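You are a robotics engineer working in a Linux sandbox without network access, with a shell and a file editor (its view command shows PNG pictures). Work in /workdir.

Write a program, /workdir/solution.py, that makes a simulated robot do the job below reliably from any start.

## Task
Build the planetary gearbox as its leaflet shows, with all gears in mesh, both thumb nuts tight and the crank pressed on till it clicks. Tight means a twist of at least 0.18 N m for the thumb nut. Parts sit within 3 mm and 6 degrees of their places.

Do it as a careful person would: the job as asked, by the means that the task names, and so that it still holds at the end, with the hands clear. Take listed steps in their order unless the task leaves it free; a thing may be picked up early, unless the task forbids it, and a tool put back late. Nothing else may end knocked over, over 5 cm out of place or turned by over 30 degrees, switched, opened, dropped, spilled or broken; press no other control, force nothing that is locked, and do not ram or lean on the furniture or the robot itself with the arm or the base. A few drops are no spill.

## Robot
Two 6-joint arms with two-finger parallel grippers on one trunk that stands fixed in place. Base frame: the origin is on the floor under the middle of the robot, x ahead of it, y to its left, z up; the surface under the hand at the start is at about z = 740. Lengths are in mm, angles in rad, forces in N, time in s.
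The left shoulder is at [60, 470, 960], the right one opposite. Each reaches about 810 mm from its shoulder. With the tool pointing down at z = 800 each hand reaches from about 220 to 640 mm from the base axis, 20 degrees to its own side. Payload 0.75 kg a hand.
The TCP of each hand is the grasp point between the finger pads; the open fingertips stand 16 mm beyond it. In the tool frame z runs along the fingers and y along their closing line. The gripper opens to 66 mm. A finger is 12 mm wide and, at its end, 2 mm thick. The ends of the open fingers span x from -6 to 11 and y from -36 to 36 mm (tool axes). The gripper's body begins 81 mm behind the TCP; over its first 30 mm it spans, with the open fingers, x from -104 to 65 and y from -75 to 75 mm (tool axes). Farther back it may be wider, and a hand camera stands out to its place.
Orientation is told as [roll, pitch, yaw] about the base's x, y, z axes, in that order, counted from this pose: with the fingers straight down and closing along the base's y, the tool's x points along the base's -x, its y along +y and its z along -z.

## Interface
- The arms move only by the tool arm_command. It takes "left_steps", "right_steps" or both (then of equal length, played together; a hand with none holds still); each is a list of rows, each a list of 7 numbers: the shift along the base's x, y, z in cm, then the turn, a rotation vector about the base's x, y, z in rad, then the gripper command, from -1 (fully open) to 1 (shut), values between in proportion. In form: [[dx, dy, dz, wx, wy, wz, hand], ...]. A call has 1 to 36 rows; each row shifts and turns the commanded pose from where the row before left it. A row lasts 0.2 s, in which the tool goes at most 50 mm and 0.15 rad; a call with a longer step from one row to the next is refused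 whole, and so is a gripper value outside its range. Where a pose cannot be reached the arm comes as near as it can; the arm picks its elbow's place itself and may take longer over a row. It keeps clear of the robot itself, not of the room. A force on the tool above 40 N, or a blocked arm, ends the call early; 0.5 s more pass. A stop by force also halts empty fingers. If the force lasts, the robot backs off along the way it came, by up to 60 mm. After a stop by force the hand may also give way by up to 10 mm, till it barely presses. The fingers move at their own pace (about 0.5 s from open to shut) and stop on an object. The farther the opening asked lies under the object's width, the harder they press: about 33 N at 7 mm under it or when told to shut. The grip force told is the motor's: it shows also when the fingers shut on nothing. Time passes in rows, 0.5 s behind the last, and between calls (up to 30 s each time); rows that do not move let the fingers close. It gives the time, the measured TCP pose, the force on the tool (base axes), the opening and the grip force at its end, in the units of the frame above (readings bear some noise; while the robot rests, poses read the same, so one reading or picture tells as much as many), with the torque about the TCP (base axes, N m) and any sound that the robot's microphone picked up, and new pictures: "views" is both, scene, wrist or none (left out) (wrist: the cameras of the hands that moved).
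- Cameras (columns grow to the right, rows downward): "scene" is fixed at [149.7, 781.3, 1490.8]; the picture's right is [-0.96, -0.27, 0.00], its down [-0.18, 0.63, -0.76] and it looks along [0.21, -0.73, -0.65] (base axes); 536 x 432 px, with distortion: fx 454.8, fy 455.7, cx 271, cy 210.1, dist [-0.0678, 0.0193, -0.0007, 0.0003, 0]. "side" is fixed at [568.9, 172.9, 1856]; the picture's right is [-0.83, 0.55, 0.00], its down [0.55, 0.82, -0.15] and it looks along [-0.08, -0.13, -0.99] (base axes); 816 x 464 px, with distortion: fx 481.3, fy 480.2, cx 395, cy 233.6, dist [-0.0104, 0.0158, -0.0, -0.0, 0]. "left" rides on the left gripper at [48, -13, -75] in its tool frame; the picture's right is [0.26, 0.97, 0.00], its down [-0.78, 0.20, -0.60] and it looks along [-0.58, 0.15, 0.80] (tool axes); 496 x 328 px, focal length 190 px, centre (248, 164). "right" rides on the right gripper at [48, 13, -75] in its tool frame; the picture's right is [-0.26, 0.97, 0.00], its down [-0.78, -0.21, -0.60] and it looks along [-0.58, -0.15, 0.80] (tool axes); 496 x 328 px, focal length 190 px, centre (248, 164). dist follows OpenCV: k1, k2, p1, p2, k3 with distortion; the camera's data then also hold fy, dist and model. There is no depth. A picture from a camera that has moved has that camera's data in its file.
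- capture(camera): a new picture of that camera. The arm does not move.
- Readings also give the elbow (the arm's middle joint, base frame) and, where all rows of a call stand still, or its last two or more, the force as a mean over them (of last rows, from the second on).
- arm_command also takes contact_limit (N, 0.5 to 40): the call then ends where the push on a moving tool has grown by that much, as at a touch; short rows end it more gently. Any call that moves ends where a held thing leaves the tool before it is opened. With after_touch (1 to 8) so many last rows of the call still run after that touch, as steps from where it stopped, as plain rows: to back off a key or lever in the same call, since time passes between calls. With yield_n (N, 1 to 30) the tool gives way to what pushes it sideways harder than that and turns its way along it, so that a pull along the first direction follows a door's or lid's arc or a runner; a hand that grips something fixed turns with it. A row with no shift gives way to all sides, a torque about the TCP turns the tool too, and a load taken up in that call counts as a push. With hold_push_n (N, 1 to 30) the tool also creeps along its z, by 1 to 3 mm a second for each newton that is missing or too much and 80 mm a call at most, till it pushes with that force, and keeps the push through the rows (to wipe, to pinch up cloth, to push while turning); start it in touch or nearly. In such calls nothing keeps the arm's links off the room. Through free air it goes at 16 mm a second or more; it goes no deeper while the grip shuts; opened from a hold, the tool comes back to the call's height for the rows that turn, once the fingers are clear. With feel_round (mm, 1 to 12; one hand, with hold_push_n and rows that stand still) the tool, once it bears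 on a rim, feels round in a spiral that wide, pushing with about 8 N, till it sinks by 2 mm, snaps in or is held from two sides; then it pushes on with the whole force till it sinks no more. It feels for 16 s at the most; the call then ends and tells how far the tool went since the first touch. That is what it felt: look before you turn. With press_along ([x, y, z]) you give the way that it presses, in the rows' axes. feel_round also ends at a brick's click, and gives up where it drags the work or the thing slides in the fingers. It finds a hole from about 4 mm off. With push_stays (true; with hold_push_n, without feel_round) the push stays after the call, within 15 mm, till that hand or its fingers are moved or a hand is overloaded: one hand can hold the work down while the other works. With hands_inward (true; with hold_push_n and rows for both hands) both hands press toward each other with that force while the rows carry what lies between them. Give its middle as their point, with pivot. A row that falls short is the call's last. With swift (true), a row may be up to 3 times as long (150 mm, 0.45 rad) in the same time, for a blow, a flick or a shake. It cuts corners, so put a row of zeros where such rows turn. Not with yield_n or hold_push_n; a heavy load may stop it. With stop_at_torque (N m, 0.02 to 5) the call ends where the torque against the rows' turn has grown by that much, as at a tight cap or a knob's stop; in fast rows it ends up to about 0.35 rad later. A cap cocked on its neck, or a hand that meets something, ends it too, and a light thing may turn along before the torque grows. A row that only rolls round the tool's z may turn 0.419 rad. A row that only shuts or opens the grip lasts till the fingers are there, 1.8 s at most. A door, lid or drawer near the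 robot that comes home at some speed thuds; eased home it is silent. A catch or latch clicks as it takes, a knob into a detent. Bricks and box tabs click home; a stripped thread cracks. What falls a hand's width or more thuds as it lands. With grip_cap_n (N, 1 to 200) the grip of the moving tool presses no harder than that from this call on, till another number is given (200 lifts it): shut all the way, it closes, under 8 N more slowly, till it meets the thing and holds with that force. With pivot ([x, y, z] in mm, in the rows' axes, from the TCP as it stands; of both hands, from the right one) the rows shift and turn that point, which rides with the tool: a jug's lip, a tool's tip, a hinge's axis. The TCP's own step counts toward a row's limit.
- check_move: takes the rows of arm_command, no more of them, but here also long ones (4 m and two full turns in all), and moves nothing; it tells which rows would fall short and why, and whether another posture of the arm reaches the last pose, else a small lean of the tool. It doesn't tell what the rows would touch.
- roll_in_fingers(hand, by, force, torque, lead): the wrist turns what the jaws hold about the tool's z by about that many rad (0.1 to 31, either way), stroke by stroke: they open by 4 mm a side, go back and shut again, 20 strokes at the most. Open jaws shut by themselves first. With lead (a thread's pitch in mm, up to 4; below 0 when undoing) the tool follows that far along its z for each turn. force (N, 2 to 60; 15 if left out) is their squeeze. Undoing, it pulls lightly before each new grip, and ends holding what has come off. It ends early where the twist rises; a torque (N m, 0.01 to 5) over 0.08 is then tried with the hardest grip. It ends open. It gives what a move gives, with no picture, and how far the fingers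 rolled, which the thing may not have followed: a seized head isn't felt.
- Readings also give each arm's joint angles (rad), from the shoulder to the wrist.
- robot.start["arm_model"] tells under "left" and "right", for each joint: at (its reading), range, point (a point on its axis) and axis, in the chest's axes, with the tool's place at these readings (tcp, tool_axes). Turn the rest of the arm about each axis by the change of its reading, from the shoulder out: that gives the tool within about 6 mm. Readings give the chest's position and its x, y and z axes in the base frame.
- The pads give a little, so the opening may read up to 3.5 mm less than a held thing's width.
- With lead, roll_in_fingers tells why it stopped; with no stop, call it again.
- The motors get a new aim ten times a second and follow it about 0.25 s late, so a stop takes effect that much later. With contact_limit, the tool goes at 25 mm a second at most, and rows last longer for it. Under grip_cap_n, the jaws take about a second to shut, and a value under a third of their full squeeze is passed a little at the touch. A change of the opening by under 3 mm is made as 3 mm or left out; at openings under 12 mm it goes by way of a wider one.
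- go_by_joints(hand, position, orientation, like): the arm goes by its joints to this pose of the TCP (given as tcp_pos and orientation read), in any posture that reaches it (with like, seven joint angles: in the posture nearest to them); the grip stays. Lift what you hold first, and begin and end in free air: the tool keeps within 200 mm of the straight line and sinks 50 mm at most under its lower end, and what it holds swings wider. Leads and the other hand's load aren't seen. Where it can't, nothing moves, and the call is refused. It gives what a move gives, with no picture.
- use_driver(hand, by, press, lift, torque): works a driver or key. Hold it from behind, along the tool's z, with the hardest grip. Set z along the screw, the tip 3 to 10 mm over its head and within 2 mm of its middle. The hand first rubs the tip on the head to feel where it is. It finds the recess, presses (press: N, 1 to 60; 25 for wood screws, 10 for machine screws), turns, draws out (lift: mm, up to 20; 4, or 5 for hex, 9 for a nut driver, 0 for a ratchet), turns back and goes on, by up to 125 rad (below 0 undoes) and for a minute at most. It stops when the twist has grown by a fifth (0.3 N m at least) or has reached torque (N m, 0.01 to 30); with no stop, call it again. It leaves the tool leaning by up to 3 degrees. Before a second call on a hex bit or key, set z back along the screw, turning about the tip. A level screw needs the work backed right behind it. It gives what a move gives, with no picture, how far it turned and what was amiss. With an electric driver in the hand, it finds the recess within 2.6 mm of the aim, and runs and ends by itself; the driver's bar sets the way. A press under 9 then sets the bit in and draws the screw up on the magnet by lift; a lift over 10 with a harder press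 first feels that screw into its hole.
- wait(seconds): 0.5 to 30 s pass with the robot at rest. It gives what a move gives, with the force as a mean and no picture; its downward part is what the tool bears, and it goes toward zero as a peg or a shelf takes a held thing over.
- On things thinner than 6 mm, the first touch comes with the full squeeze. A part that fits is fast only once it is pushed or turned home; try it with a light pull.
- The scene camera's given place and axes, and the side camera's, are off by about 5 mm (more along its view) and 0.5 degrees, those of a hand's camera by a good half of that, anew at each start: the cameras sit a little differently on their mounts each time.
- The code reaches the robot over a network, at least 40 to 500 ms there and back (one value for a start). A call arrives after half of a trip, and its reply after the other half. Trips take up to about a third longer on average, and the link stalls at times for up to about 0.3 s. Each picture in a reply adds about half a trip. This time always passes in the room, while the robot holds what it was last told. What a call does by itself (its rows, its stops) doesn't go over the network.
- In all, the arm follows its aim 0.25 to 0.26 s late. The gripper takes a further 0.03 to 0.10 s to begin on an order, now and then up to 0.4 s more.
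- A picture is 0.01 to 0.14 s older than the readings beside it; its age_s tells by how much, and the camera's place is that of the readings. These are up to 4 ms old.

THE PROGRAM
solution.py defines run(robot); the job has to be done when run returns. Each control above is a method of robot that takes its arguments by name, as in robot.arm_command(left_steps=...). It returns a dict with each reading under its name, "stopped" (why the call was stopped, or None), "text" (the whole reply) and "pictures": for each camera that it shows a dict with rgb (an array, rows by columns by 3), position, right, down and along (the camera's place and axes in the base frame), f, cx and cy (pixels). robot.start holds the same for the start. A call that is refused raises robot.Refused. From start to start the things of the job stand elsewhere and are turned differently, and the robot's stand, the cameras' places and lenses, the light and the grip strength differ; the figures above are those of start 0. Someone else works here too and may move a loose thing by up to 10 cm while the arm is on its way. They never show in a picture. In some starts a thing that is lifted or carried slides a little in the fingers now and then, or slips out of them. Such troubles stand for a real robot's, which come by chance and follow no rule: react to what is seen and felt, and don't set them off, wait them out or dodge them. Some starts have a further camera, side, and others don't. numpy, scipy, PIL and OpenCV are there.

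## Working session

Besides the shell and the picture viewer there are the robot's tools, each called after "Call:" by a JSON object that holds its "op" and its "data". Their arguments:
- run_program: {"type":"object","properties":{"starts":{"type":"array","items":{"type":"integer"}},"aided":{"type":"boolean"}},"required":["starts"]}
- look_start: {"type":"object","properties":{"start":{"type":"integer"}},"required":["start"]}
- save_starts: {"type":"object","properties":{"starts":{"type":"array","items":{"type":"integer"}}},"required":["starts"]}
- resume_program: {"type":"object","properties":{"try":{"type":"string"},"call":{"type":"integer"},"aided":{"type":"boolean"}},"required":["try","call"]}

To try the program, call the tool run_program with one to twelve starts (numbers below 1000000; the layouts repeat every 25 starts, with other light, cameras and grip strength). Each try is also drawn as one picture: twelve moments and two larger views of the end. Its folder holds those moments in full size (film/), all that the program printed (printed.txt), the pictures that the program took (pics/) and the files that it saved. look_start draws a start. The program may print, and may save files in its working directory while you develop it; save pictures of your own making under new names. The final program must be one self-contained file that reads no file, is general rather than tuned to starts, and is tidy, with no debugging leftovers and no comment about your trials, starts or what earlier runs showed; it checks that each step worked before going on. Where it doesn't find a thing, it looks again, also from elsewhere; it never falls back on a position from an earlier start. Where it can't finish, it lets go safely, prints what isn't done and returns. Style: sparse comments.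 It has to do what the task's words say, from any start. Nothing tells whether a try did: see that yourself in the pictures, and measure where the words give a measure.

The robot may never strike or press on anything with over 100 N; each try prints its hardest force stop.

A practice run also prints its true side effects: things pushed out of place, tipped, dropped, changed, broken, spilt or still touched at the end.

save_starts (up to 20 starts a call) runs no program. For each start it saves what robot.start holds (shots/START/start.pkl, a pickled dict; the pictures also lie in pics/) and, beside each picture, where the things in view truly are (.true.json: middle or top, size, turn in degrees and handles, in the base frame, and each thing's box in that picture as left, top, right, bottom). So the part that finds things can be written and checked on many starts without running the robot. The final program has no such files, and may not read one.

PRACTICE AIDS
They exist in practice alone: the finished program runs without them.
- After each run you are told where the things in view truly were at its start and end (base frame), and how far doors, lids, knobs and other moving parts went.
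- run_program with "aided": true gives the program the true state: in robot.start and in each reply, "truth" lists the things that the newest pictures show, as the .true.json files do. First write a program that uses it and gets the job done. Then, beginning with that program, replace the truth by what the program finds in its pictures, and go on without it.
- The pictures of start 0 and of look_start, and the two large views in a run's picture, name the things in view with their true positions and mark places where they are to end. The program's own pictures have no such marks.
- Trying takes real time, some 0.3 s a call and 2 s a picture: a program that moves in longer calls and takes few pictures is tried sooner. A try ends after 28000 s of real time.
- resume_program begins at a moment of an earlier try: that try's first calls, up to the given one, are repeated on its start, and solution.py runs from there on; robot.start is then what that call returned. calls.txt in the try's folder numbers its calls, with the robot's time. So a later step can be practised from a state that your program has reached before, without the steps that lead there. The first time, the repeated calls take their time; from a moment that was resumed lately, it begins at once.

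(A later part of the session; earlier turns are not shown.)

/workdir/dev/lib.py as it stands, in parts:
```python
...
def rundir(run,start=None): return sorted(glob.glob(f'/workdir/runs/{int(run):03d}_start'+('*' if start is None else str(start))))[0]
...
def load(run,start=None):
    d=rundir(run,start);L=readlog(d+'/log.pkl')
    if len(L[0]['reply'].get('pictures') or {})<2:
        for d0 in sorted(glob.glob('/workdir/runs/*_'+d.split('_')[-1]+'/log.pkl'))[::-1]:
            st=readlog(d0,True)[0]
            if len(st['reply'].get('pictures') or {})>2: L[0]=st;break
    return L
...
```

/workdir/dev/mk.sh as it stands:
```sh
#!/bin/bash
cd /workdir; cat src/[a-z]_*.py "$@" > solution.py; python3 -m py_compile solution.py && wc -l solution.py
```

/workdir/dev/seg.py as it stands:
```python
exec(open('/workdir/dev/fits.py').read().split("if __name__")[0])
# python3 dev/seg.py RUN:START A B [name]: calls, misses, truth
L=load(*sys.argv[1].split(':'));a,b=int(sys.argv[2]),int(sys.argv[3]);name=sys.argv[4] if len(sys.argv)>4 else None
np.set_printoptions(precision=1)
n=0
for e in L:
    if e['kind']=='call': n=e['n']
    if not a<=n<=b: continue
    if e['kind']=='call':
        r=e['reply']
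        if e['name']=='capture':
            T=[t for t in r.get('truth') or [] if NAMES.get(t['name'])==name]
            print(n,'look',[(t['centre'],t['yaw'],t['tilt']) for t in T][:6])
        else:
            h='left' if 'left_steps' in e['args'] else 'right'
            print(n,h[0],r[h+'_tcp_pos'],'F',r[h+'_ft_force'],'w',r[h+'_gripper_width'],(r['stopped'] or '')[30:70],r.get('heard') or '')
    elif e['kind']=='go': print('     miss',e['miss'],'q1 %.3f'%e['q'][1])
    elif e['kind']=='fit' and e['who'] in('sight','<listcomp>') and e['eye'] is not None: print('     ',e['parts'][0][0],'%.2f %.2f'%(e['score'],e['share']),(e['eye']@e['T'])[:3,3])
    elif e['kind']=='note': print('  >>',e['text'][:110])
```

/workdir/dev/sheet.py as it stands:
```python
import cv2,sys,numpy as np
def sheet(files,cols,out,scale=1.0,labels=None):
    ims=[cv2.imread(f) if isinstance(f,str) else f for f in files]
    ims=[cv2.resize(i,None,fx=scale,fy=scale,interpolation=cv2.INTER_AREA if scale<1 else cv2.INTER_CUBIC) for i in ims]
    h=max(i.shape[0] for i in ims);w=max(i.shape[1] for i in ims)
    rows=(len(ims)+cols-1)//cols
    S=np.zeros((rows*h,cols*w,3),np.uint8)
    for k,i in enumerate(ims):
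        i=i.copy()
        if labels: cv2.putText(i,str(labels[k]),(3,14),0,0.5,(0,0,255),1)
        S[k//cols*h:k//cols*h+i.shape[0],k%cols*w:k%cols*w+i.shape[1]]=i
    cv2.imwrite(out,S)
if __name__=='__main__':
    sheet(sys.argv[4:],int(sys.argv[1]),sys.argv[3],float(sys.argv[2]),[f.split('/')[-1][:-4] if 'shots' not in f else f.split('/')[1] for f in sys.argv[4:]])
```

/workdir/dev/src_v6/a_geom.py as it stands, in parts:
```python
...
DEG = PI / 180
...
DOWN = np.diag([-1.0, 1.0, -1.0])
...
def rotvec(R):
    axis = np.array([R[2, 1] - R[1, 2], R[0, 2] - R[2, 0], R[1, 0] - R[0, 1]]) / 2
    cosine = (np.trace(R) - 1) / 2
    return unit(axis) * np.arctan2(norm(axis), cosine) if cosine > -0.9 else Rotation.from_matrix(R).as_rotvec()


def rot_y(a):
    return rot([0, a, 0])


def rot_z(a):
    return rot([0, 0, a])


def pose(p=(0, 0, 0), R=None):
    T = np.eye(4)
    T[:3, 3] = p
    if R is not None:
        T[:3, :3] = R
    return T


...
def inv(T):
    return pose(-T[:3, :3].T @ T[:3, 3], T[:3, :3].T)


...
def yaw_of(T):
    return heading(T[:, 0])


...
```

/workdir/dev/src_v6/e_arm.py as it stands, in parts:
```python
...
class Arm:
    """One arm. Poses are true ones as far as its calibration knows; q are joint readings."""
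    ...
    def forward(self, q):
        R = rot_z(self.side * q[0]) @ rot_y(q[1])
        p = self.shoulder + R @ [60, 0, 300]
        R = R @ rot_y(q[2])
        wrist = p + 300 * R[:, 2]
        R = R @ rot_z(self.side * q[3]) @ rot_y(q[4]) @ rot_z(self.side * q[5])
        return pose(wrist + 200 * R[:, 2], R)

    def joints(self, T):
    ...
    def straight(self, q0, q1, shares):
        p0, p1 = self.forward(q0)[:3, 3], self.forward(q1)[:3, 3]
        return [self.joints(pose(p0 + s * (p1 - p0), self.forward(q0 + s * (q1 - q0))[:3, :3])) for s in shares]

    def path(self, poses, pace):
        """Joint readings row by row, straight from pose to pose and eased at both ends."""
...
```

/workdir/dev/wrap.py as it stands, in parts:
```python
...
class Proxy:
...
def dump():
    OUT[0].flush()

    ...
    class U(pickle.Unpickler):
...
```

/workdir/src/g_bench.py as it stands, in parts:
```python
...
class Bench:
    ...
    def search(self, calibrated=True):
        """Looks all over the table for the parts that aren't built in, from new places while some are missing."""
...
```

Call:
{"op": "run_program", "data": {"starts": [0,15,16,17,18,19,20,21], "aided": true}}

```text
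start 0: the program ran to its end; ended at 3156 s after 1353 calls; force stops 0; side effects: none; picture: runs/041_start0/film.png
truly, at the start (base frame, mm): gearbox base middle [432.0, 120.0, 786.0], turned -90.0 degrees; thrust bearing middle [404.0, -177.0, 744.0], turned -72.0 degrees; pulley carrier middle [567.0, -28.0, 755.0], turned -41.0 degrees; geared carrier middle [349.0, -84.0, 756.0], turned -170.0 degrees; ring gear middle [511.0, 329.0, 750.0], turned -87.0 degrees; ring gear middle [329.0, 327.0, 750.0], turned 179.0 degrees; planet gear middle [304.0, -246.0, 747.0], turned 129.0 degrees; planet gear middle [427.0, -34.0, 747.0], turned 115.0 degrees; planet gear middle [262.0, -144.0, 747.0], turned -36.0 degrees; planet gear middle [700.0, -245.0, 747.0], turned 43.0 degrees; planet gear middle [539.0, 105.0, 747.0], turned -149.0 degrees; planet gear middle [510.0, -313.0, 747.0], turned -107.0 degrees; sun gear middle [266.0, -53.0, 758.0], turned -27.0 degrees; bridge bar middle [277.0, 58.0, 744.0], turned -34.0 degrees; thumb nut middle [601.0, 404.0, 747.0], turned -176.0 degrees; thumb nut middle [616.0, 120.0, 747.0], turned 6.0 degrees
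truly, at the end (base frame, mm): gearbox base middle [258.0, -18.0, 786.0], turned -156.0 degrees; thrust bearing middle [258.0, -18.0, 754.0], turned -77.0 degrees; pulley carrier middle [265.0, -19.0, 774.0], turned -9.0 degrees; geared carrier middle [252.0, -20.0, 792.0], turned -166.0 degrees; ring gear middle [258.0, -18.0, 781.0], turned -156.0 degrees; ring gear middle [258.0, -18.0, 801.0], turned -156.0 degrees; planet gear middle [239.0, -41.0, 783.0], turned 132.0 degrees; planet gear middle [266.0, 11.0, 803.0], turned 147.0 degrees; planet gear middle [248.0, 10.0, 783.0], turned 45.0 degrees; planet gear middle [229.0, -25.0, 803.0], turned 56.0 degrees; planet gear middle [279.0, -39.0, 803.0], turned -154.0 degrees; planet gear middle [288.0, -22.0, 783.0], turned -137.0 degrees; sun gear middle [258.0, -18.0, 814.0], turned -12.0 degrees; bridge bar middle [258.0, -18.0, 815.0], turned -157.0 degrees; thumb nut middle [315.0, 7.0, 826.0], turned 139.0 degrees; thumb nut middle [202.0, -43.0, 826.0], turned -8.0 degrees
[97] slid bridge [0.5 0.1 6.3] [0.1 0.2 0.1] | [106] TROUBLE the sun isn't where it was | [160] slid sun [-1.5 -0.7  4.1] [ -1.4   5.1 -11.4] | [303] feel ring | [305] slid ring [ 8.4 -0.1  1. ] [-0.5 -8.   5.3] | [318] feel ring | [320] slid ring [ 0.4  0.1 -0.5] [-0.8 11.1  0.9] | [335] feel ring | [338] slid ring [ 1.  -0.  -1.6] [ 0.3  7.6 -0.5] | [350] feel ring | [377] feel ring | [379] slid ring [-0.3 -0.  -2.1] [ 0.4 15.8 -0. ] | [379] TROUBLE the ring has turned too far in the fingers | [441] slid ring [ 1.5 -0.1 -0.2] [ 0.2  0.2 -1.6] | [450] feel ring | [459] slid ring [-1.  -0.1  1.8] [ 0.1 -5.4 -1.9] | [466] feel ring | [581] feel planet | [640] slid ring [ 0.3  0.2 -0.1] [-0.2  0.   1.6] | [676] feel planet | [689] feel planet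 | [841] feel sun | [1349] heard snap [-0.4 -1.5 19.7] | DONE

start 15: the program ran to its end; ended at 2757 s after 1150 calls; force stops 0; side effects: none; picture: runs/041_start15/film.png
truly, at the start (base frame, mm): gearbox base middle [554.0, -36.0, 786.0], turned 39.0 degrees; thrust bearing middle [409.0, 122.0, 744.0], turned -55.0 degrees; pulley carrier middle [657.0, -375.0, 755.0], turned -106.0 degrees; geared carrier middle [495.0, -189.0, 756.0], turned 64.0 degrees; ring gear middle [553.0, 161.0, 750.0], turned -50.0 degrees; ring gear middle [354.0, 318.0, 750.0], turned -10.0 degrees; planet gear middle [488.0, -453.0, 747.0], turned 6.0 degrees; planet gear middle [593.0, -185.0, 747.0], turned -125.0 degrees; planet gear middle [308.0, -349.0, 747.0], turned -39.0 degrees; planet gear middle [541.0, -350.0, 747.0], turned -132.0 degrees; planet gear middle [389.0, -202.0, 747.0], turned -35.0 degrees; planet gear middle [315.0, -201.0, 747.0], turned 48.0 degrees; sun gear middle [584.0, -245.0, 758.0], turned -105.0 degrees; bridge bar middle [278.0, 115.0, 744.0], turned -88.0 degrees; thumb nut middle [551.0, 340.0, 747.0], turned 147.0 degrees; thumb nut middle [674.0, 371.0, 747.0], turned -128.0 degrees
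truly, at the end (base frame, mm): gearbox base middle [327.0, -2.0, 786.0], turned 28.0 degrees; thrust bearing middle [327.0, -2.0, 754.0], turned -95.0 degrees; pulley carrier middle [327.0, -9.0, 774.0], turned -89.0 degrees; geared carrier middle [323.0, 4.0, 792.0], turned 128.0 degrees; ring gear middle [326.0, -1.0, 801.0], turned -152.0 degrees; ring gear middle [327.0, -1.0, 781.0], turned 28.0 degrees; planet gear middle [327.0, -32.0, 783.0], turned -113.0 degrees; planet gear middle [357.0, 3.0, 803.0], turned -156.0 degrees; planet gear middle [316.0, -30.0, 803.0], turned -8.0 degrees; planet gear middle [309.0, 22.0, 803.0], turned -156.0 degrees; planet gear middle [353.0, 14.0, 783.0], turned -49.0 degrees; planet gear middle [301.0, 12.0, 783.0], turned 129.0 degrees; sun gear middle [327.0, -1.0, 814.0], turned -83.0 degrees; bridge bar middle [327.0, -1.0, 815.0], turned -151.0 degrees; thumb nut middle [382.0, 28.0, 826.0], turned 26.0 degrees; thumb nut middle [273.0, -31.0, 826.0], turned 142.0 degrees
While clearing the hands: the left arm was stopped on its way: row 1 (row 1: the arm would meet the robot's body; short by 11.0 mm and 0.017 rad).
 meet the robot's body; short by 11.0 mm and 0.017 rad) | [1147] STOP row 1 (row 1: the arm would meet the robot's body; short by 11.0 mm and 0.017 rad) | [1147] TROUBLE the left arm was stopped on its way: row 1 (row 1: the arm would meet the robot's body; short by 11.0 mm and 0.017 rad) | [1148] STOP row 1 (row 1: the arm would meet the robot's body; short by 12.0 mm and 0.017 rad) | [1148] TROUBLE the left arm was stopped on its way: row 1 (row 1: the arm would meet the robot's body; short by 12.0 mm and 0.017 rad) | FAILED at the crank: the left arm was stopped on its way: row 1 (row 1: the arm would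 meet the robot's body; short by 12.0 mm and 0.017 rad) | [1149] STOP row 1 (row 1: the arm would meet the robot's body; short by 11.0 mm and 0.017 rad) | [1149] TROUBLE the left arm was stopped on its way: row 1 (row 1: the arm would meet the robot's body; short by 11.0 mm and 0.017 rad)

start 16: the program ran to its end; ended at 2323 s after 971 calls; force stops 0; side effects: none; picture: runs/041_start16/film.png
truly, at the start (base frame, mm): gearbox base middle [421.0, 13.0, 786.0], turned -89.0 degrees; thrust bearing middle [573.0, 93.0, 744.0], turned 16.0 degrees; pulley carrier middle [461.0, -135.0, 755.0], turned -92.0 degrees; geared carrier middle [558.0, -76.0, 756.0], turned 59.0 degrees; ring gear middle [524.0, 198.0, 750.0], turned -13.0 degrees; ring gear middle [301.0, 214.0, 750.0], turned -91.0 degrees; planet gear middle [358.0, -414.0, 747.0], turned 63.0 degrees; planet gear middle [530.0, -252.0, 747.0], turned -83.0 degrees; planet gear middle [278.0, -375.0, 747.0], turned -130.0 degrees; planet gear middle [348.0, -171.0, 747.0], turned 152.0 degrees; planet gear middle [437.0, -325.0, 747.0], turned -9.0 degrees; planet gear middle [674.0, -227.0, 747.0], turned 64.0 degrees; sun gear middle [595.0, -180.0, 758.0], turned 137.0 degrees; bridge bar middle [271.0, -61.0, 744.0], turned -7.0 degrees; thumb nut middle [472.0, 337.0, 747.0], turned -71.0 degrees; thumb nut middle [374.0, 383.0, 747.0], turned -92.0 degrees
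truly, at the end (base frame, mm): gearbox base middle [305.0, -23.0, 786.0], turned -145.0 degrees; thrust bearing middle [305.0, -23.0, 754.0], turned -105.0 degrees; pulley carrier middle [302.0, -29.0, 774.0], turned -112.0 degrees; geared carrier middle [306.0, -16.0, 792.0], turned 77.0 degrees; ring gear middle [304.0, -23.0, 801.0], turned 36.0 degrees; ring gear middle [304.0, -23.0, 781.0], turned -144.0 degrees; planet gear middle [294.0, -50.0, 783.0], turned -75.0 degrees; planet gear middle [286.0, 1.0, 783.0], turned 16.0 degrees; planet gear middle [276.0, -32.0, 803.0], turned -151.0 degrees; planet gear middle [335.0, -18.0, 783.0], turned 104.0 degrees; planet gear middle [326.0, -43.0, 803.0], turned -121.0 degrees; planet gear middle [311.0, 6.0, 803.0], turned 118.0 degrees; sun gear middle [304.0, -23.0, 814.0], turned 140.0 degrees; bridge bar middle [304.0, -24.0, 815.0], turned -145.0 degrees; thumb nut middle [355.0, 13.0, 826.0], turned 176.0 degrees; thumb nut middle [254.0, -59.0, 826.0], turned 122.0 degrees
[203] feel ring | [345] slid ring [1.  0.2 0.1] [0.2 0.2 1. ] | [540] feel bridge | [550] feel bridge | [967] heard snap [ 1.9  1.3 22.7] | DONE

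start 17: the program ran to its end; ended at 2310 s after 1093 calls; force stops 0; side effects: none; picture: runs/041_start17/film.png
truly, at the start (base frame, mm): gearbox base middle [480.0, 89.0, 786.0], turned -98.0 degrees; thrust bearing middle [580.0, 99.0, 744.0], turned -177.0 degrees; pulley carrier middle [621.0, -61.0, 755.0], turned -14.0 degrees; geared carrier middle [339.0, -34.0, 756.0], turned 131.0 degrees; ring gear middle [568.0, 267.0, 750.0], turned -92.0 degrees; ring gear middle [369.0, 321.0, 750.0], turned -35.0 degrees; planet gear middle [528.0, -138.0, 747.0], turned -13.0 degrees; planet gear middle [377.0, -119.0, 747.0], turned 166.0 degrees; planet gear middle [613.0, -270.0, 747.0], turned 23.0 degrees; planet gear middle [635.0, -345.0, 747.0], turned 41.0 degrees; planet gear middle [306.0, 70.0, 747.0], turned 42.0 degrees; planet gear middle [410.0, -187.0, 747.0], turned 99.0 degrees; sun gear middle [376.0, -333.0, 758.0], turned -168.0 degrees; bridge bar middle [313.0, 179.0, 744.0], turned -178.0 degrees; thumb nut middle [636.0, 47.0, 747.0], turned -36.0 degrees; thumb nut middle [501.0, 394.0, 747.0], turned 109.0 degrees
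truly, at the end (base frame, mm): gearbox base middle [308.0, 6.0, 786.0], turned -139.0 degrees; thrust bearing middle [308.0, 7.0, 754.0], turned 140.0 degrees; pulley carrier middle [313.0, 11.0, 774.0], turned 40.0 degrees; geared carrier middle [310.0, 0.0, 792.0], turned -79.0 degrees; ring gear middle [308.0, 6.0, 781.0], turned -139.0 degrees; ring gear middle [308.0, 6.0, 801.0], turned -139.0 degrees; planet gear middle [280.0, 16.0, 803.0], turned 24.0 degrees; planet gear middle [331.0, 26.0, 783.0], turned 144.0 degrees; planet gear middle [314.0, -23.0, 803.0], turned 84.0 degrees; planet gear middle [331.0, 26.0, 803.0], turned 54.0 degrees; planet gear middle [280.0, 16.0, 783.0], turned 116.0 degrees; planet gear middle [313.0, -23.0, 783.0], turned 145.0 degrees; sun gear middle [308.0, 6.0, 814.0], turned -136.0 degrees; bridge bar middle [308.0, 6.0, 815.0], turned 41.0 degrees; thumb nut middle [261.0, -34.0, 826.0], turned 29.0 degrees; thumb nut middle [356.0, 47.0, 826.0], turned -112.0 degrees
[310] feel planet | [353] STOP stopped in row 16 (right hand): the held thing left the tool; the commanded pose is now the measured one | [353] TROUBLE the right arm was stopped on its way: stopped in row 16 (right hand): the held thing left the tool; the commanded pose is now the measured one | [407] slid red [ 2.1 -0.4  3.8] [-2.  -9.3  2.4] | [417] feel red | [428] feel red | [541] feel planet | [588] feel planet | [1089] heard snap [ 3.3  5.2 27.6] | DONE

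start 18: the program ran to its end; ended at 2338 s after 1036 calls; force stops 0; side effects: none; picture: runs/041_start18/film.png
truly, at the start (base frame, mm): gearbox base middle [482.0, 10.0, 786.0], turned -2.0 degrees; thrust bearing middle [540.0, -354.0, 744.0], turned -28.0 degrees; pulley carrier middle [613.0, -161.0, 755.0], turned -83.0 degrees; geared carrier middle [346.0, -152.0, 756.0], turned -92.0 degrees; ring gear middle [537.0, 164.0, 750.0], turned -5.0 degrees; ring gear middle [356.0, 266.0, 750.0], turned -164.0 degrees; planet gear middle [384.0, -447.0, 747.0], turned -147.0 degrees; planet gear middle [568.0, -91.0, 747.0], turned 5.0 degrees; planet gear middle [637.0, -332.0, 747.0], turned -82.0 degrees; planet gear middle [563.0, -272.0, 747.0], turned -15.0 degrees; planet gear middle [300.0, -57.0, 747.0], turned 24.0 degrees; planet gear middle [296.0, -222.0, 747.0], turned 17.0 degrees; sun gear middle [428.0, -339.0, 758.0], turned 9.0 degrees; bridge bar middle [308.0, 111.0, 744.0], turned -137.0 degrees; thumb nut middle [618.0, 34.0, 747.0], turned -155.0 degrees; thumb nut middle [614.0, 276.0, 747.0], turned -87.0 degrees
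truly, at the end (base frame, mm): gearbox base middle [332.0, 10.0, 786.0], turned 29.0 degrees; thrust bearing middle [332.0, 10.0, 754.0], turned 3.0 degrees; pulley carrier middle [338.0, 6.0, 774.0], turned -31.0 degrees; geared carrier middle [332.0, 3.0, 792.0], turned -93.0 degrees; ring gear middle [332.0, 10.0, 801.0], turned 29.0 degrees; ring gear middle [332.0, 10.0, 781.0], turned -151.0 degrees; planet gear middle [333.0, 40.0, 783.0], turned -75.0 degrees; planet gear middle [331.0, -20.0, 803.0], turned 46.0 degrees; planet gear middle [359.0, 24.0, 803.0], turned -74.0 degrees; planet gear middle [307.0, 26.0, 803.0], turned 104.0 degrees; planet gear middle [306.0, -5.0, 783.0], turned 15.0 degrees; planet gear middle [358.0, -6.0, 783.0], turned -46.0 degrees; sun gear middle [331.0, 10.0, 814.0], turned 56.0 degrees; bridge bar middle [331.0, 10.0, 815.0], turned -151.0 degrees; thumb nut middle [277.0, -20.0, 826.0], turned 169.0 degrees; thumb nut middle [386.0, 40.0, 826.0], turned -168.0 degrees
[267] feel planet | [308] feel planet | [361] feel ring | [387] feel planet | [397] feel planet | [436] feel planet | [505] feel sun | [530] feel bridge | [532] slid bridge [0.  0.1 0.1] [ 0.4 -7.5  0. ] | [548] feel bridge | [550] slid bridge [ 0.4 -0.  -0.2] [ 0.7 -8.2 -0. ] | [550] TROUBLE the bridge has turned too far in the fingers | [622] feel bridge | [631] feel bridge | [1032] heard snap [ 1.9  2.7 25.2] | DONE

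start 19: the program ran to its end; ended at 2067 s after 992 calls; force stops 0; side effects: none; picture: runs/041_start19/film.png
truly, at the start (base frame, mm): gearbox base middle [518.0, 33.0, 786.0], turned 116.0 degrees; thrust bearing middle [341.0, -295.0, 744.0], turned 57.0 degrees; pulley carrier middle [571.0, -150.0, 755.0], turned 11.0 degrees; geared carrier middle [328.0, -81.0, 756.0], turned -52.0 degrees; ring gear middle [540.0, 219.0, 750.0], turned -89.0 degrees; ring gear middle [349.0, 192.0, 750.0], turned -91.0 degrees; planet gear middle [581.0, -285.0, 747.0], turned 141.0 degrees; planet gear middle [421.0, -336.0, 747.0], turned 79.0 degrees; planet gear middle [495.0, -150.0, 747.0], turned 49.0 degrees; planet gear middle [509.0, -261.0, 747.0], turned -136.0 degrees; planet gear middle [284.0, -311.0, 747.0], turned -57.0 degrees; planet gear middle [465.0, -470.0, 747.0], turned 173.0 degrees; sun gear middle [387.0, -234.0, 758.0], turned -99.0 degrees; bridge bar middle [341.0, 36.0, 744.0], turned 159.0 degrees; thumb nut middle [672.0, 255.0, 747.0], turned -62.0 degrees; thumb nut middle [566.0, 371.0, 747.0], turned -14.0 degrees
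truly, at the end (base frame, mm): gearbox base middle [346.0, 3.0, 786.0], turned 45.0 degrees; thrust bearing middle [345.0, 3.0, 755.0], turned 70.0 degrees; pulley carrier middle [481.0, -150.0, 756.0], turned 164.0 degrees; geared carrier middle [429.0, -173.0, 756.0], turned -52.0 degrees; ring gear middle [540.0, 219.0, 750.0], turned -89.0 degrees; ring gear middle [349.0, 192.0, 750.0], turned -91.0 degrees; planet gear middle [581.0, -285.0, 747.0], turned 141.0 degrees; planet gear middle [421.0, -336.0, 747.0], turned 79.0 degrees; planet gear middle [483.0, -152.0, 747.0], turned 45.0 degrees; planet gear middle [509.0, -261.0, 747.0], turned -136.0 degrees; planet gear middle [284.0, -311.0, 747.0], turned -57.0 degrees; planet gear middle [465.0, -470.0, 747.0], turned 173.0 degrees; sun gear middle [387.0, -234.0, 758.0], turned -99.0 degrees; bridge bar middle [420.0, 329.0, 744.0], turned 179.0 degrees; thumb nut middle [672.0, 255.0, 747.0], turned -62.0 degrees; thumb nut middle [566.0, 371.0, 747.0], turned -14.0 degrees
[210] STOP stopped in row 6 (right hand): the held thing left the tool; the commanded pose is now the measured one | [210] TROUBLE the right arm was stopped on its way: stopped in row 6 (right hand): the held thing left the tool; the commanded pose is now the measured one | [338] search 16 ['planet'] | [340] TROUBLE the green isn't where it was | [468] search 16 ['planet'] | [470] TROUBLE the green isn't where it was | [598] search 16 ['planet'] | [600] TROUBLE the green isn't where it was | [728] search 16 ['planet'] | [730] TROUBLE the green isn't where it was | [858] search 16 ['planet'] | [860] TROUBLE the green isn't where it was | [988] search 16 ['planet'] | [990] TROUBLE the green isn't where it was | FAILED at the green: the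 green isn't where it was

start 20: the program ran to its end; ended at 925 s after 477 calls; force stops 0; side effects: none; picture: runs/041_start20/film.png
truly, at the start (base frame, mm): gearbox base middle [381.0, 130.0, 786.0], turned 67.0 degrees; thrust bearing middle [307.0, 258.0, 744.0], turned 96.0 degrees; pulley carrier middle [430.0, -40.0, 755.0], turned 3.0 degrees; geared carrier middle [553.0, 86.0, 756.0], turned -33.0 degrees; ring gear middle [524.0, 326.0, 750.0], turned 1.0 degrees; ring gear middle [333.0, 398.0, 750.0], turned 122.0 degrees; planet gear middle [411.0, -164.0, 747.0], turned 169.0 degrees; planet gear middle [240.0, -169.0, 747.0], turned 71.0 degrees; planet gear middle [223.0, -95.0, 747.0], turned 76.0 degrees; planet gear middle [505.0, -264.0, 747.0], turned 61.0 degrees; planet gear middle [247.0, 130.0, 747.0], turned -42.0 degrees; planet gear middle [373.0, -262.0, 747.0], turned -106.0 degrees; sun gear middle [566.0, -109.0, 758.0], turned -168.0 degrees; bridge bar middle [269.0, -28.0, 744.0], turned -7.0 degrees; thumb nut middle [512.0, 454.0, 747.0], turned -150.0 degrees; thumb nut middle [548.0, 205.0, 747.0], turned -75.0 degrees
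truly, at the end (base frame, mm): gearbox base middle [347.0, 2.0, 786.0], turned 50.0 degrees; thrust bearing middle [347.0, 1.0, 755.0], turned 21.0 degrees; pulley carrier middle [354.0, 4.0, 774.0], turned 20.0 degrees; geared carrier middle [553.0, 86.0, 756.0], turned -33.0 degrees; ring gear middle [524.0, 326.0, 750.0], turned 1.0 degrees; ring gear middle [347.0, 2.0, 781.0], turned 50.0 degrees; planet gear middle [411.0, -164.0, 747.0], turned 169.0 degrees; planet gear middle [240.0, -169.0, 747.0], turned 71.0 degrees; planet gear middle [223.0, -95.0, 747.0], turned 76.0 degrees; planet gear middle [505.0, -264.0, 747.0], turned 61.0 degrees; planet gear middle [247.0, 130.0, 747.0], turned -42.0 degrees; planet gear middle [373.0, -262.0, 747.0], turned -106.0 degrees; sun gear middle [566.0, -109.0, 758.0], turned -168.0 degrees; bridge bar middle [420.0, -96.0, 744.0], turned 33.0 degrees; thumb nut middle [512.0, 454.0, 747.0], turned -150.0 degrees; thumb nut middle [548.0, 205.0, 747.0], turned -75.0 degrees
m would meet the robot's body; short by 9.0 mm and 0.0 rad) | [385] STOP row 11 (row 11: the arm would meet the robot's body; short by 13.0 mm and 0.0 rad) | [385] TROUBLE the right arm was stopped on its way: row 11 (row 11: the arm would meet the robot's body; short by 13.0 mm and 0.0 rad) | [430] STOP row 11 (row 11: the arm would meet the robot's body; short by 10.0 mm and 0.0 rad) | [430] TROUBLE the right arm was stopped on its way: row 11 (row 11: the arm would meet the robot's body; short by 10.0 mm and 0.0 rad) | [475] STOP row 11 (row 11: the arm would meet the robot's body; short by 9.0 mm and 0.0 rad) | [475] TROUBLE the right arm was stopped on its way: row 11 (row 11: the arm would meet the robot's body; short by 9.0 mm and 0.0 rad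) | FAILED at the planet: the right arm was stopped on its way: row 11 (row 11: the arm would meet the robot's body; short by 9.0 mm and 0.0 rad)

start 21: the program ran to its end; ended at 2434 s after 1102 calls; force stops 0; side effects: none; picture: runs/041_start21/film.png
truly, at the start (base frame, mm): gearbox base middle [480.0, -152.0, 786.0], turned -90.0 degrees; thrust bearing middle [599.0, -152.0, 744.0], turned -41.0 degrees; pulley carrier middle [606.0, -381.0, 755.0], turned -135.0 degrees; geared carrier middle [447.0, -402.0, 756.0], turned -29.0 degrees; ring gear middle [529.0, 98.0, 750.0], turned 85.0 degrees; ring gear middle [372.0, 80.0, 750.0], turned 2.0 degrees; planet gear middle [317.0, -446.0, 747.0], turned 34.0 degrees; planet gear middle [673.0, -234.0, 747.0], turned -115.0 degrees; planet gear middle [390.0, -502.0, 747.0], turned -99.0 degrees; planet gear middle [492.0, -588.0, 747.0], turned 21.0 degrees; planet gear middle [604.0, -581.0, 747.0], turned -44.0 degrees; planet gear middle [531.0, -296.0, 747.0], turned 22.0 degrees; sun gear middle [320.0, -19.0, 758.0], turned 165.0 degrees; bridge bar middle [347.0, -218.0, 744.0], turned -61.0 degrees; thumb nut middle [584.0, -42.0, 747.0], turned -156.0 degrees; thumb nut middle [511.0, 216.0, 747.0], turned 129.0 degrees
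truly, at the end (base frame, mm): gearbox base middle [354.0, 15.0, 786.0], turned -124.0 degrees; thrust bearing middle [354.0, 15.0, 754.0], turned -19.0 degrees; pulley carrier middle [352.0, 9.0, 774.0], turned -107.0 degrees; geared carrier middle [360.0, 19.0, 792.0], turned 36.0 degrees; ring gear middle [354.0, 15.0, 801.0], turned 56.0 degrees; ring gear middle [354.0, 15.0, 781.0], turned 56.0 degrees; planet gear middle [327.0, 28.0, 803.0], turned -7.0 degrees; planet gear middle [379.0, 33.0, 803.0], turned -97.0 degrees; planet gear middle [383.0, 22.0, 783.0], turned 98.0 degrees; planet gear middle [334.0, 37.0, 783.0], turned -143.0 degrees; planet gear middle [357.0, -14.0, 803.0], turned 54.0 degrees; planet gear middle [346.0, -13.0, 783.0], turned 127.0 degrees; sun gear middle [354.0, 15.0, 814.0], turned 153.0 degrees; bridge bar middle [353.0, 16.0, 815.0], turned -124.0 degrees; thumb nut middle [320.0, -36.0, 826.0], turned -133.0 degrees; thumb nut middle [388.0, 67.0, 826.0], turned 20.0 degrees
[72] TROUBLE the sun isn't where it was | [300] feel planet | [317] feel planet | [386] feel planet | [396] feel planet | [1098] heard snap [ 3.4  5.7 26.4] | DONE
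```

```bash
cd /workdir; grep -v reaim runs/041_start15/notes.txt | cut -c1-180 | sed -n '/STEP 16/,$p' | head -30; python3 dev/seg.py 41:15 1132 1144 | cut -c1-220; echo; grep -v reaim runs/041_start20/notes.txt | cut -c1-180 | sed -n '/STEP 5/,$p' | head -8
```

```text
[746] STEP 16 tightening the nut
[884] tighten 0.32 drag 0.06
[888] STEP 17 the nut
[895] pick nut left lean -12 at [675.6 373.1 739.8] w 23.3 cost 2.5
[900] lower nut short -0.6 miss [-1.3  0.5] F [-4.2  0.8  9. ]
[903] put [560.  331.3 740. ]
[912] pick nut left lean 0 at [559.9 331.3 739.9] w 23.1 cost 1.1
[922] lower nut short -2.3 miss [-0.1  0.5] F [ 1.6 -3.8  6.6]
[922] inserted nut [-0.2 -0.5  3.6]
[926] stands nut 4.7 True score 0.69 [0.6 0.3] [278.0, -25.0, 832.0] yaw 173.0 tilt 0 z [825.0, 839.0]
[926] STEP 18 tightening the nut
[1062] tighten 0.25 drag 0.07
[1088] tighten 0.3 drag 0.07
[1092] STEP 19 the crank
[1103] pick crank left lean 29 at [350.5 167.3 752.1] w 52.6 cost 3.8
[1108] lower crank short 0.6 miss [ 0.5 -2.5] F [-7.1  7.5 15.9]
[1111] put [350.  166.3 743.7]
[1127] pick crank left lean 0 at [350.5 169.3 739.5] w 22.8 cost 1.1
[1137] lower crank short -0.2 miss [-0.3  0.4] F [-4.5  7.3  3.8]
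[1137] inserted crank [ 0.1 -0.4  0.8]
[1141] stands crank 1.4 True score 0.67 [ 0.1 -1. ] None
[1142] STOP row 31 (row 31: joint 6 at its end (1 is at the shoulder); short by 3.0 mm and 0.052 rad)
[1142] TROUBLE the left arm was stopped on its way: row 31 (row 31: joint 6 at its end (1 is at the shoulder); short by 3.0 mm and 0.052 rad)
[1143] STOP row 7 (row 7: the arm would meet the robot's body; short by 14.0 mm and 0.0 rad)
[1143] TROUBLE the left arm was stopped on its way: row 7 (row 7: the arm would meet the robot's body; short by 14.0 mm and 0.0 rad)
[1144] STOP row 1 (row 1: the arm would meet the robot's body; short by 11.0 mm and 0.017 rad)
[1144] TROUBLE the left arm was stopped on its way: row 1 (row 1: the arm would meet the robot's body; short by 11.0 mm and 0.017 rad)
[1145] STOP row 1 (row 1: the arm would meet the robot's body; short by 11.0 mm and 0.017 rad)
[1145] TROUBLE the left arm was stopped on its way: row 1 (row 1: the arm would meet the robot's body; short by 11.0 mm and 0.017 rad)
[1146] STOP row 1 (row 1: the arm would meet the robot's body; short by 11.0 mm and 0.017 rad)
1132 look []
1133 l [328.0, -5.6, 855.0] F [-1.0, 1.0, 2.1] w 22.8  
     miss [-0.3  0.2  0.4] q1 0.774
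1134 look []
1135 l [328.2, -6.2, 846.7] F [0.2, -2.0, 1.8] w 22.8  
     miss [-0.  -0.3 -0.3] q1 0.787
1136 l [328.4, -6.3, 838.6] F [0.1, -1.5, 1.6] w 22.8  
     miss [ 0.2 -0.3 -0.1] q1 0.797
1137 l [328.5, -6.3, 838.4] F [-4.5, 7.3, 3.8] w 22.8  
     miss [ 0.3 -0.4  2.3] q1 0.801
  >> [1137] lower crank short -0.2 miss [-0.3  0.4] F [-4.5  7.3  3.8]
  >> [1137] inserted crank [ 0.1 -0.4  0.8]
1138 l [328.6, -5.8, 838.4] F [-2.1, 4.5, -0.5] w 22.8  
1139 l [328.4, -6.0, 838.6] F [-0.8, 0.3, 0.8] w 28.9  
1140 l [328.4, -4.8, 870.3] F [0.5, 0.5, -2.8] w 28.9  
     miss [-0.2  1.2 -2.3] q1 0.767
1141 look []
  >> [1141] stands crank 1.4 True score 0.67 [ 0.1 -1. ] None
1142 l [211.4, 201.5, 883.6] F [1.9, -3.5, -1.5] w 16.8  
  >> [1142] STOP row 31 (row 31: joint 6 at its end (1 is at the shoulder); short by 3.0 mm and 0.052 rad)
     miss [-117.3  201.5   15.9] q1 0.012
  >> [1142] TROUBLE the left arm was stopped on its way: row 31 (row 31: joint 6 at its end (1 is at the shoulder);
1143 l [135.8, 352.7, 886.8] F [0.6, -3.6, 0.1] w 66.0  
  >> [1143] STOP row 7 (row 7: the arm would meet the robot's body; short by 14.0 mm and 0.0 rad)
     miss [-195.4  349.9  -90.8] q1 -0.605
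  >> [1143] TROUBLE the left arm was stopped on its way: row 7 (row 7: the arm would meet the robot's body; short b
1144 l [135.6, 353.1, 886.6] F [0.7, -3.4, 1.1] w 66.0  
  >> [1144] STOP row 1 (row 1: the arm would meet the robot's body; short by 11.0 mm and 0.017 rad)
     miss [-195.6  350.3  -91. ] q1 -0.606
  >> [1144] TROUBLE the left arm was stopped on its way: row 1 (row 1: the arm would meet the robot's body; short b

[203] STEP 5 the planet
[205] STOP stopped in row 19 (right hand): the arm was blocked (arm near the robot's body); the commanded pose is now the measured one
[205] TROUBLE the right arm was stopped on its way: stopped in row 19 (right hand): the arm was blocked (arm near the robot's body); the commanded pose is now the measured one
[249] search 17 []
[250] STOP row 11 (row 11: the arm would meet the robot's body; short by 13.0 mm and 0.0 rad)
[250] TROUBLE the right arm was stopped on its way: row 11 (row 11: the arm would meet the robot's body; short by 13.0 mm and 0.0 rad)
[294] search 17 []
[295] STOP row 11 (row 11: the arm would meet the robot's body; short by 5.0 mm and 0.0 rad)
```

```bash
cd /workdir; cat > dev/body.py <<'E'
exec(open('/workdir/dev/lib.py').read())
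# all shortfalls by the body, and the nearest poses that went well
import re
rows=[];ok=[]
for d in sorted(glob.glob('/workdir/runs/0[34]*_start*')):
    if not os.path.exists(d+'/log.pkl'): continue
    f=open(d+'/log.pkl','rb')
    while True:
        try: e=pickle.load(f)
        except Exception: break
        if e['kind']=='call' and e['name']=='arm_command':
            r=e['reply'];h='left' if 'left_steps' in e['args'] else 'right'
            why=next((v for k,v in r.items() if 'out of reach' in k),'')
            it=(d[-12:],e['n'],h,np.array(r[h+'_tcp_pos']),np.array(r[h+'_orientation']),np.array(r[h+'_joint angles']),why)
            (rows if 'body' in why or 'itself' in why or 'other' in why else ok).append(it)
pickle.dump((rows,ok),open('/workdir/dev/body.pkl','wb'))
for r in rows: print(r[0],r[1],r[2][0],r[3],r[4],r[5],r[6][:14],r[6][-28:])
E
python3 dev/body.py | cut -c1-220
```

```text
/035_start13 58 l [199.9  83.7 848.3] [-0.05  0.   -1.46] [ 1.2   0.38  0.    1.79  0.06  0.99 -0.3 ] row 14 (row 14 hort by 18.0 mm and 0.0 rad)
/035_start13 256 r [340.9 -70.9 937. ] [0.05 0.01 0.31] [0.94 0.48 0.   1.3  0.05 1.34 0.61] row 3 (row 3:  ort by 8.0 mm and 0.017 rad)
/035_start24 1204 r [ 507.6 -109.9  908.8] [-0.03 -0.02  0.49] [ 0.69  0.89  0.    0.65 -0.03  1.58  0.2 ] row 8 (row 8:  rt by 15.0 mm and 0.035 rad)
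/035_start24 1206 r [ 506.7 -110.2  909.2] [-0.03 -0.02  0.49] [ 0.69  0.89  0.    0.66 -0.03  1.58  0.19] row 1 (row 1:  rt by 19.0 mm and 0.035 rad)
/035_start24 1211 l [514.3 -79.1 958. ] [ 0.42  0.78 -2.99] [ 1.    0.96  0.    0.59 -0.57  0.9  -1.97] row 3 (row 3:  rt by 17.0 mm and 0.122 rad)
/035_start24 1214 l [512.5 -78.6 955.6] [ 0.41  0.76 -2.96] [ 1.    1.    0.    0.51 -0.57  0.96 -1.95] row 3 (row 3:  rt by 14.0 mm and 0.087 rad)
/035_start24 1217 l [513.8 -82.  957.4] [ 0.42  0.76 -2.91] [ 1.01  1.12  0.    0.28 -0.56  1.09 -1.98] row 2 (row 2:  rt by 13.0 mm and 0.087 rad)
/035_start24 1220 l [515.3 -83.5 956.1] [ 0.44  0.77 -2.9 ] [ 1.01  1.1   0.    0.32 -0.57  1.06 -1.95] row 1 (row 1:  rt by 10.0 mm and 0.087 rad)
/035_start24 1223 l [514.2 -82.7 955.8] [ 0.43  0.76 -2.9 ] [ 1.02  1.14  0.    0.25 -0.56  1.1  -1.97] row 1 (row 1:  ort by 5.0 mm and 0.035 rad)
/035_start24 1226 l [515.7 -83.4 956.2] [ 0.45  0.77 -2.87] [ 1.02  1.1   0.    0.33 -0.59  1.05 -1.92] row 2 (row 2:  ort by 13.0 mm and 0.14 rad)
/035_start24 1232 l [526.5 -96.6 950.1] [0.08 1.12 2.35] [ 0.89  0.85  0.    0.98 -0.05  0.19 -3.05] row 7 (row 7:  ort by 3.0 mm and 0.087 rad)
/035_start24 1235 l [516.9 -83.6 941.4] [0.3  0.79 2.86] [ 0.93  0.91  0.    0.73 -0.27  0.7  -2.49] row 1 (row 1:  ort by 7.0 mm and 0.105 rad)
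/035_start24 1236 l [517.  -83.4 941.4] [0.3  0.79 2.86] [ 0.93  0.92  0.    0.72 -0.27  0.71 -2.49] row 1 (row 1:  ort by 7.0 mm and 0.105 rad)
/035_start24 1238 l [517.2 -83.5 941.8] [0.3  0.78 2.86] [ 0.93  0.92  0.    0.71 -0.27  0.72 -2.49] row 1 (row 1:  ort by 11.0 mm and 0.14 rad)
/035_start24 1239 l [517.2 -83.7 942. ] [0.3  0.78 2.86] [ 0.93  0.92  0.    0.71 -0.27  0.72 -2.49] row 1 (row 1:  rt by 10.0 mm and 0.105 rad)
/035_start24 1241 l [521.2 -99.4 946.6] [0.4  0.85 2.8 ] [ 0.9   0.92  0.    0.73 -0.06  0.57 -2.74] row 2 (row 2:  rt by 14.0 mm and 0.122 rad)
/035_start24 1270 l [508.6 -91.2 961.5] [0.17 0.73 2.67] [ 0.93  1.03  0.    0.39 -0.16  0.99 -2.71] row 6 (row 6:  ort by 18.0 mm and 0.14 rad)
/035_start24 1296 l [406.9 -26.9 963.8] [ 0.31 -0.01 -1.73] [ 1.04  0.87  0.    0.54 -0.23  1.52 -0.7 ] row 18 (row 18 ort by 3.0 mm and 0.087 rad)
/035_start24 1354 l [543.   64.3 902.6] [ 0.43 -0.04 -1.96] [ 0.73  0.78  0.    0.95 -0.13  0.99 -1.17] row 14 (row 14 ort by 7.0 mm and 0.035 rad)
/035_start24 1555 l [291.9 253.7 866.6] [-1.39 -0.25  2.08] [ 1.37  0.57  0.    2.18 -1.18  1.53 -2.19] row 22 (row 22 rt by 26.0 mm and 0.052 rad)
/036_start11 1 r [347.3  10.8 872.5] [0.   0.01 1.2 ] [ 1.03  0.85  0.    0.85  0.    1.45 -0.16] row 13 (row 13 rt by 21.0 mm and 0.105 rad)
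/041_start15 1143 l [135.8 352.7 886.8] [-0.03  0.01  1.99] [ 1.03 -0.6   0.    2.71 -0.03  1.01  3.04] row 7 (row 7:  hort by 14.0 mm and 0.0 rad)
/041_start15 1144 l [135.6 353.1 886.6] [-0.03  0.01  1.99] [ 1.03 -0.6   0.    2.72 -0.03  1.01  3.04] row 1 (row 1:  rt by 11.0 mm and 0.017 rad)
/041_start15 1145 l [135.8 353.2 886.5] [-0.03  0.01  1.99] [ 1.03 -0.6   0.    2.72 -0.03  1.01  3.04] row 1 (row 1:  rt by 11.0 mm and 0.017 rad)
/041_start15 1146 l [135.7 353.3 886.4] [-0.03  0.01  1.99] [ 1.03 -0.6   0.    2.72 -0.03  1.01  3.04] row 1 (row 1:  rt by 11.0 mm and 0.017 rad)
/041_start15 1147 l [135.7 353.5 886.3] [-0.03  0.01  1.99] [ 1.03 -0.6   0.    2.72 -0.03  1.01  3.04] row 1 (row 1:  rt by 11.0 mm and 0.017 rad)
/041_start15 1148 l [135.6 353.6 886.2] [-0.03  0.01  1.99] [ 1.03 -0.6   0.    2.72 -0.03  1.01  3.04] row 1 (row 1:  rt by 12.0 mm and 0.017 rad)
/041_start15 1149 l [135.5 353.7 886.1] [-0.03  0.01  1.99] [ 1.03 -0.6   0.    2.72 -0.03  1.01  3.04] row 1 (row 1:  rt by 11.0 mm and 0.017 rad)
/041_start20 205 r [ 226.3 -103.   825.4] [0.   0.05 1.11] [1.14 0.42 0.   1.81 0.01 0.96 0.03] row 19 (row 19 short by 8.0 mm and 0.0 rad)
/041_start20 250 r [ 224.8 -100.7  826.3] [0.   0.03 1.09] [1.15 0.41 0.   1.82 0.   0.94 0.05] row 11 (row 11 hort by 13.0 mm and 0.0 rad)
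/041_start20 295 r [ 226.9 -100.1  819.4] [0.   0.03 1.1 ] [1.15 0.43 0.   1.83 0.   0.92 0.04] row 11 (row 11 short by 5.0 mm and 0.0 rad)
/041_start20 340 r [ 225.8 -100.5  823.6] [0.   0.03 1.09] [1.15 0.42 0.   1.82 0.   0.93 0.05] row 11 (row 11 short by 9.0 mm and 0.0 rad)
/041_start20 385 r [224.4 -99.6 825.8] [-0.    0.03  1.1 ] [ 1.15  0.41  0.    1.82 -0.    0.94  0.06] row 11 (row 11 hort by 13.0 mm and 0.0 rad)
/041_start20 430 r [225.5 -98.  822.2] [-0.01  0.03  1.09] [ 1.15  0.43  0.    1.81 -0.    0.94  0.07] row 11 (row 11 hort by 10.0 mm and 0.0 rad)
/041_start20 475 r [226.2 -97.8 822.2] [-0.    0.03  1.08] [1.15 0.43 0.   1.81 0.   0.94 0.07] row 11 (row 11 short by 9.0 mm and 0.0 rad)
```

```bash
cd /workdir; cat > dev/t10.py <<'E'
def run(robot):
    out=[]
    arm=Arm(robot,'right')
    A0=arm.reading
    for z in (757,830,900):
      for y in (-470,-380,-290,-200,-130,-60,10):
        for yaw in np.arange(-150,181,30)*DEG:
          for tilt in ((0,) if z!=757 else (0,0.35,-0.3)):
            T=pose([340,y,z],rot_y(tilt)@rot_z(yaw)@DOWN)
            if abs(arm.joints(T)[5])>2.75: continue
            q0,q1=arm.q,arm.joints(T)
            rows=[];A=A0
            for q in arm.straight(q0,q1,[0.25,0.5,0.75,1]):
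                B=arm.forward(q);rows.append([*((B-A)[:3,3]/10),*rotvec(B[:3,:3]@A[:3,:3].T),-1]);A=B
            rows+=[[-0.7,0,0,0,0,0,-1]]*32
            try: r=robot.check_move(right_steps=rows);out.append((T,r['text']))
            except robot.Refused as e: out.append((T,'REF '+str(e)))
    pickle.dump(out,open('body.pkl','wb'));print(len(out));print(out[40][1][:600])
E
dev/mk.sh dev/wrap.py dev/t10.py
```

```text
1878 solution.py
```

Call:
{"op": "run_program", "data": {"starts": [20]}}

```text
start 20: the program ran to its end; ended at 41 s after 367 calls; force stops 0; side effects: none; picture: runs/042_start20/film.png
truly, at the start (base frame, mm): gearbox base middle [381.0, 130.0, 786.0], turned 67.0 degrees; thrust bearing middle [307.0, 258.0, 744.0], turned 96.0 degrees; pulley carrier middle [430.0, -40.0, 755.0], turned 3.0 degrees; geared carrier middle [553.0, 86.0, 756.0], turned -33.0 degrees; ring gear middle [524.0, 326.0, 750.0], turned 1.0 degrees; ring gear middle [333.0, 398.0, 750.0], turned 122.0 degrees; planet gear middle [411.0, -164.0, 747.0], turned 169.0 degrees; planet gear middle [240.0, -169.0, 747.0], turned 71.0 degrees; planet gear middle [223.0, -95.0, 747.0], turned 76.0 degrees; planet gear middle [505.0, -264.0, 747.0], turned 61.0 degrees; planet gear middle [247.0, 130.0, 747.0], turned -42.0 degrees; planet gear middle [373.0, -262.0, 747.0], turned -106.0 degrees; sun gear middle [566.0, -109.0, 758.0], turned -168.0 degrees; bridge bar middle [269.0, -28.0, 744.0], turned -7.0 degrees; thumb nut middle [512.0, 454.0, 747.0], turned -150.0 degrees; thumb nut middle [548.0, 205.0, 747.0], turned -75.0 degrees
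truly, at the end (base frame, mm): gearbox base middle [381.0, 130.0, 786.0], turned 67.0 degrees; thrust bearing middle [307.0, 258.0, 744.0], turned 96.0 degrees; pulley carrier middle [430.0, -40.0, 755.0], turned 3.0 degrees; geared carrier middle [553.0, 86.0, 756.0], turned -33.0 degrees; ring gear middle [524.0, 326.0, 750.0], turned 1.0 degrees; ring gear middle [333.0, 398.0, 750.0], turned 122.0 degrees; planet gear middle [411.0, -164.0, 747.0], turned 169.0 degrees; planet gear middle [240.0, -169.0, 747.0], turned 71.0 degrees; planet gear middle [223.0, -95.0, 747.0], turned 76.0 degrees; planet gear middle [505.0, -264.0, 747.0], turned 61.0 degrees; planet gear middle [247.0, 130.0, 747.0], turned -42.0 degrees; planet gear middle [373.0, -262.0, 747.0], turned -106.0 degrees; sun gear middle [566.0, -109.0, 758.0], turned -168.0 degrees; bridge bar middle [269.0, -28.0, 744.0], turned -7.0 degrees; thumb nut middle [512.0, 454.0, 747.0], turned -150.0 degrees; thumb nut middle [548.0, 205.0, 747.0], turned -75.0 degrees
367
right hand would fall short: row 22, 23, 24, 25, 26, 27, 28, 29, 30, 31, 32, 33, 34, 35, 36 (row 22: the arm would meet the robot's body; short by 8.0 mm and 0.0 rad; no clear posture reaches the last pose from here)
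```

View /workdir/start0/pics/000_side.png

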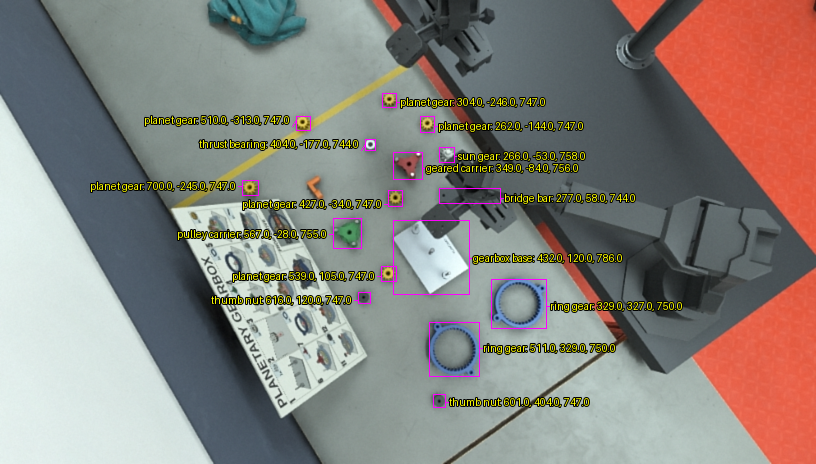

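```bash
cd /workdir; cat > dev/body2.py <<'E'
exec(open('/workdir/dev/lib.py').read())
import re
out=pickle.load(open(rundir(42,20)+'/body.pkl','rb'))
D={};R=[]
for T,t in out:
    m=re.search(r"\(row (\d+): ([^;]*); short by ([\d.]+)",t)
    yaw=round(yaw_of(T@inv(pose(R=DOWN)))/DEG);tilt=round(float(T[0,2]),2)
    if not m: v='  --  '
    else:
        x=340-7*(int(m[1])-4)+float(m[3]);v=('%4.0f  ' if 'body' in m[2] else '%4.0fj ')%x
        if 'body' in m[2] and int(m[1])>5: U=T.copy();U[0,3]=x;R.append(U)
    D.setdefault((T[2,3],tilt,T[1,3]),{})[int(yaw)]=v
print(' '*22+''.join('%4d  '%a for a in range(-150,181,30)))
for k in sorted(D): print('%4.0f %5.2f %5.0f     '%k+''.join(D[k].get(a,D[k].get(-a,'      ') if a==180 else '      ') for a in range(-150,181,30)))
pickle.dump(R,open('/workdir/dev/bodyR.pkl','wb'))
E
python3 dev/body2.py
```

```text
                      -150  -120   -90   -60   -30     0    30    60    90   120   150   180  
 757 -0.34  -470                  219               201               218                    
 757 -0.34  -380                  219               188               218                    
 757 -0.34  -290                  219               188               218                    
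 757 -0.34  -200                  219               188               218               185  
 757 -0.34  -130                  219               188               218               185  
 757 -0.34   -60                  219               188               218               185  
 757 -0.34    10                  219               188               218               185  
 757  0.00  -470      271   245   246   245   231   233   232   242   244   244   265        
 757  0.00  -380            242   239   243   231   231   230   242   237   241   228        
 757  0.00  -290            243   239   243   231   231   230   243   237   241   228   203  
 757  0.00  -200                  239   243   231   231   230   243   237   241   228   203  
 757  0.00  -130                  239   243   231   231   230   243   237   241   228   203  
 757  0.00   -60      229         239   243   231   231   230   242   237   241   228   203  
 757  0.00    10      229         239   243   231   231   230   242   237   241   228   203  
 757  0.30  -470                  278                                 349j              311  
 757  0.30  -380                                    264               274               308  
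 757  0.30  -290                                    264               275               308  
 757  0.30  -200                                    264               275               308  
 757  0.30  -130                                    264               275               308  
 757  0.30   -60                                    264               275               308  
 757  0.30    10                                    264               275               307  
 830  0.00  -470      214   224   226   229   218   199   215   222   225   226   213        
 830  0.00  -380            214   216   216   211   190   205   216   216   213   206        
 830  0.00  -290            214   216   216   206   188   205   216   216   213   201   184  
 830  0.00  -200                  216   216   206   187   205   216   216   213   201   184  
 830  0.00  -130                  216   216   206   187   205   216   216   213   201   184  
 830  0.00   -60      201         216   216   206   187   205   216   216   213   201   184  
 830  0.00    10      201         216   216   206   188   205   216   216   213   201   184  
 900  0.00  -470      179   190   193   195   188   171   184   191   196   193   183        
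 900  0.00  -380            136   140   168   170   160   142   120   159   170   168        
 900  0.00  -290            186j   --    --    --    --    --    --    --    --    --    --  
 900  0.00  -200                   --    --    --    --    --    --    --    --    --    --  
 900  0.00  -130                   --    --    --    --    --    --    --    --    --    --  
 900  0.00   -60       --          --    --    --    --    --    --    --    --    --    --  
 900  0.00    10       --          --    --    --    --    --    --    --    --    --    --  
```

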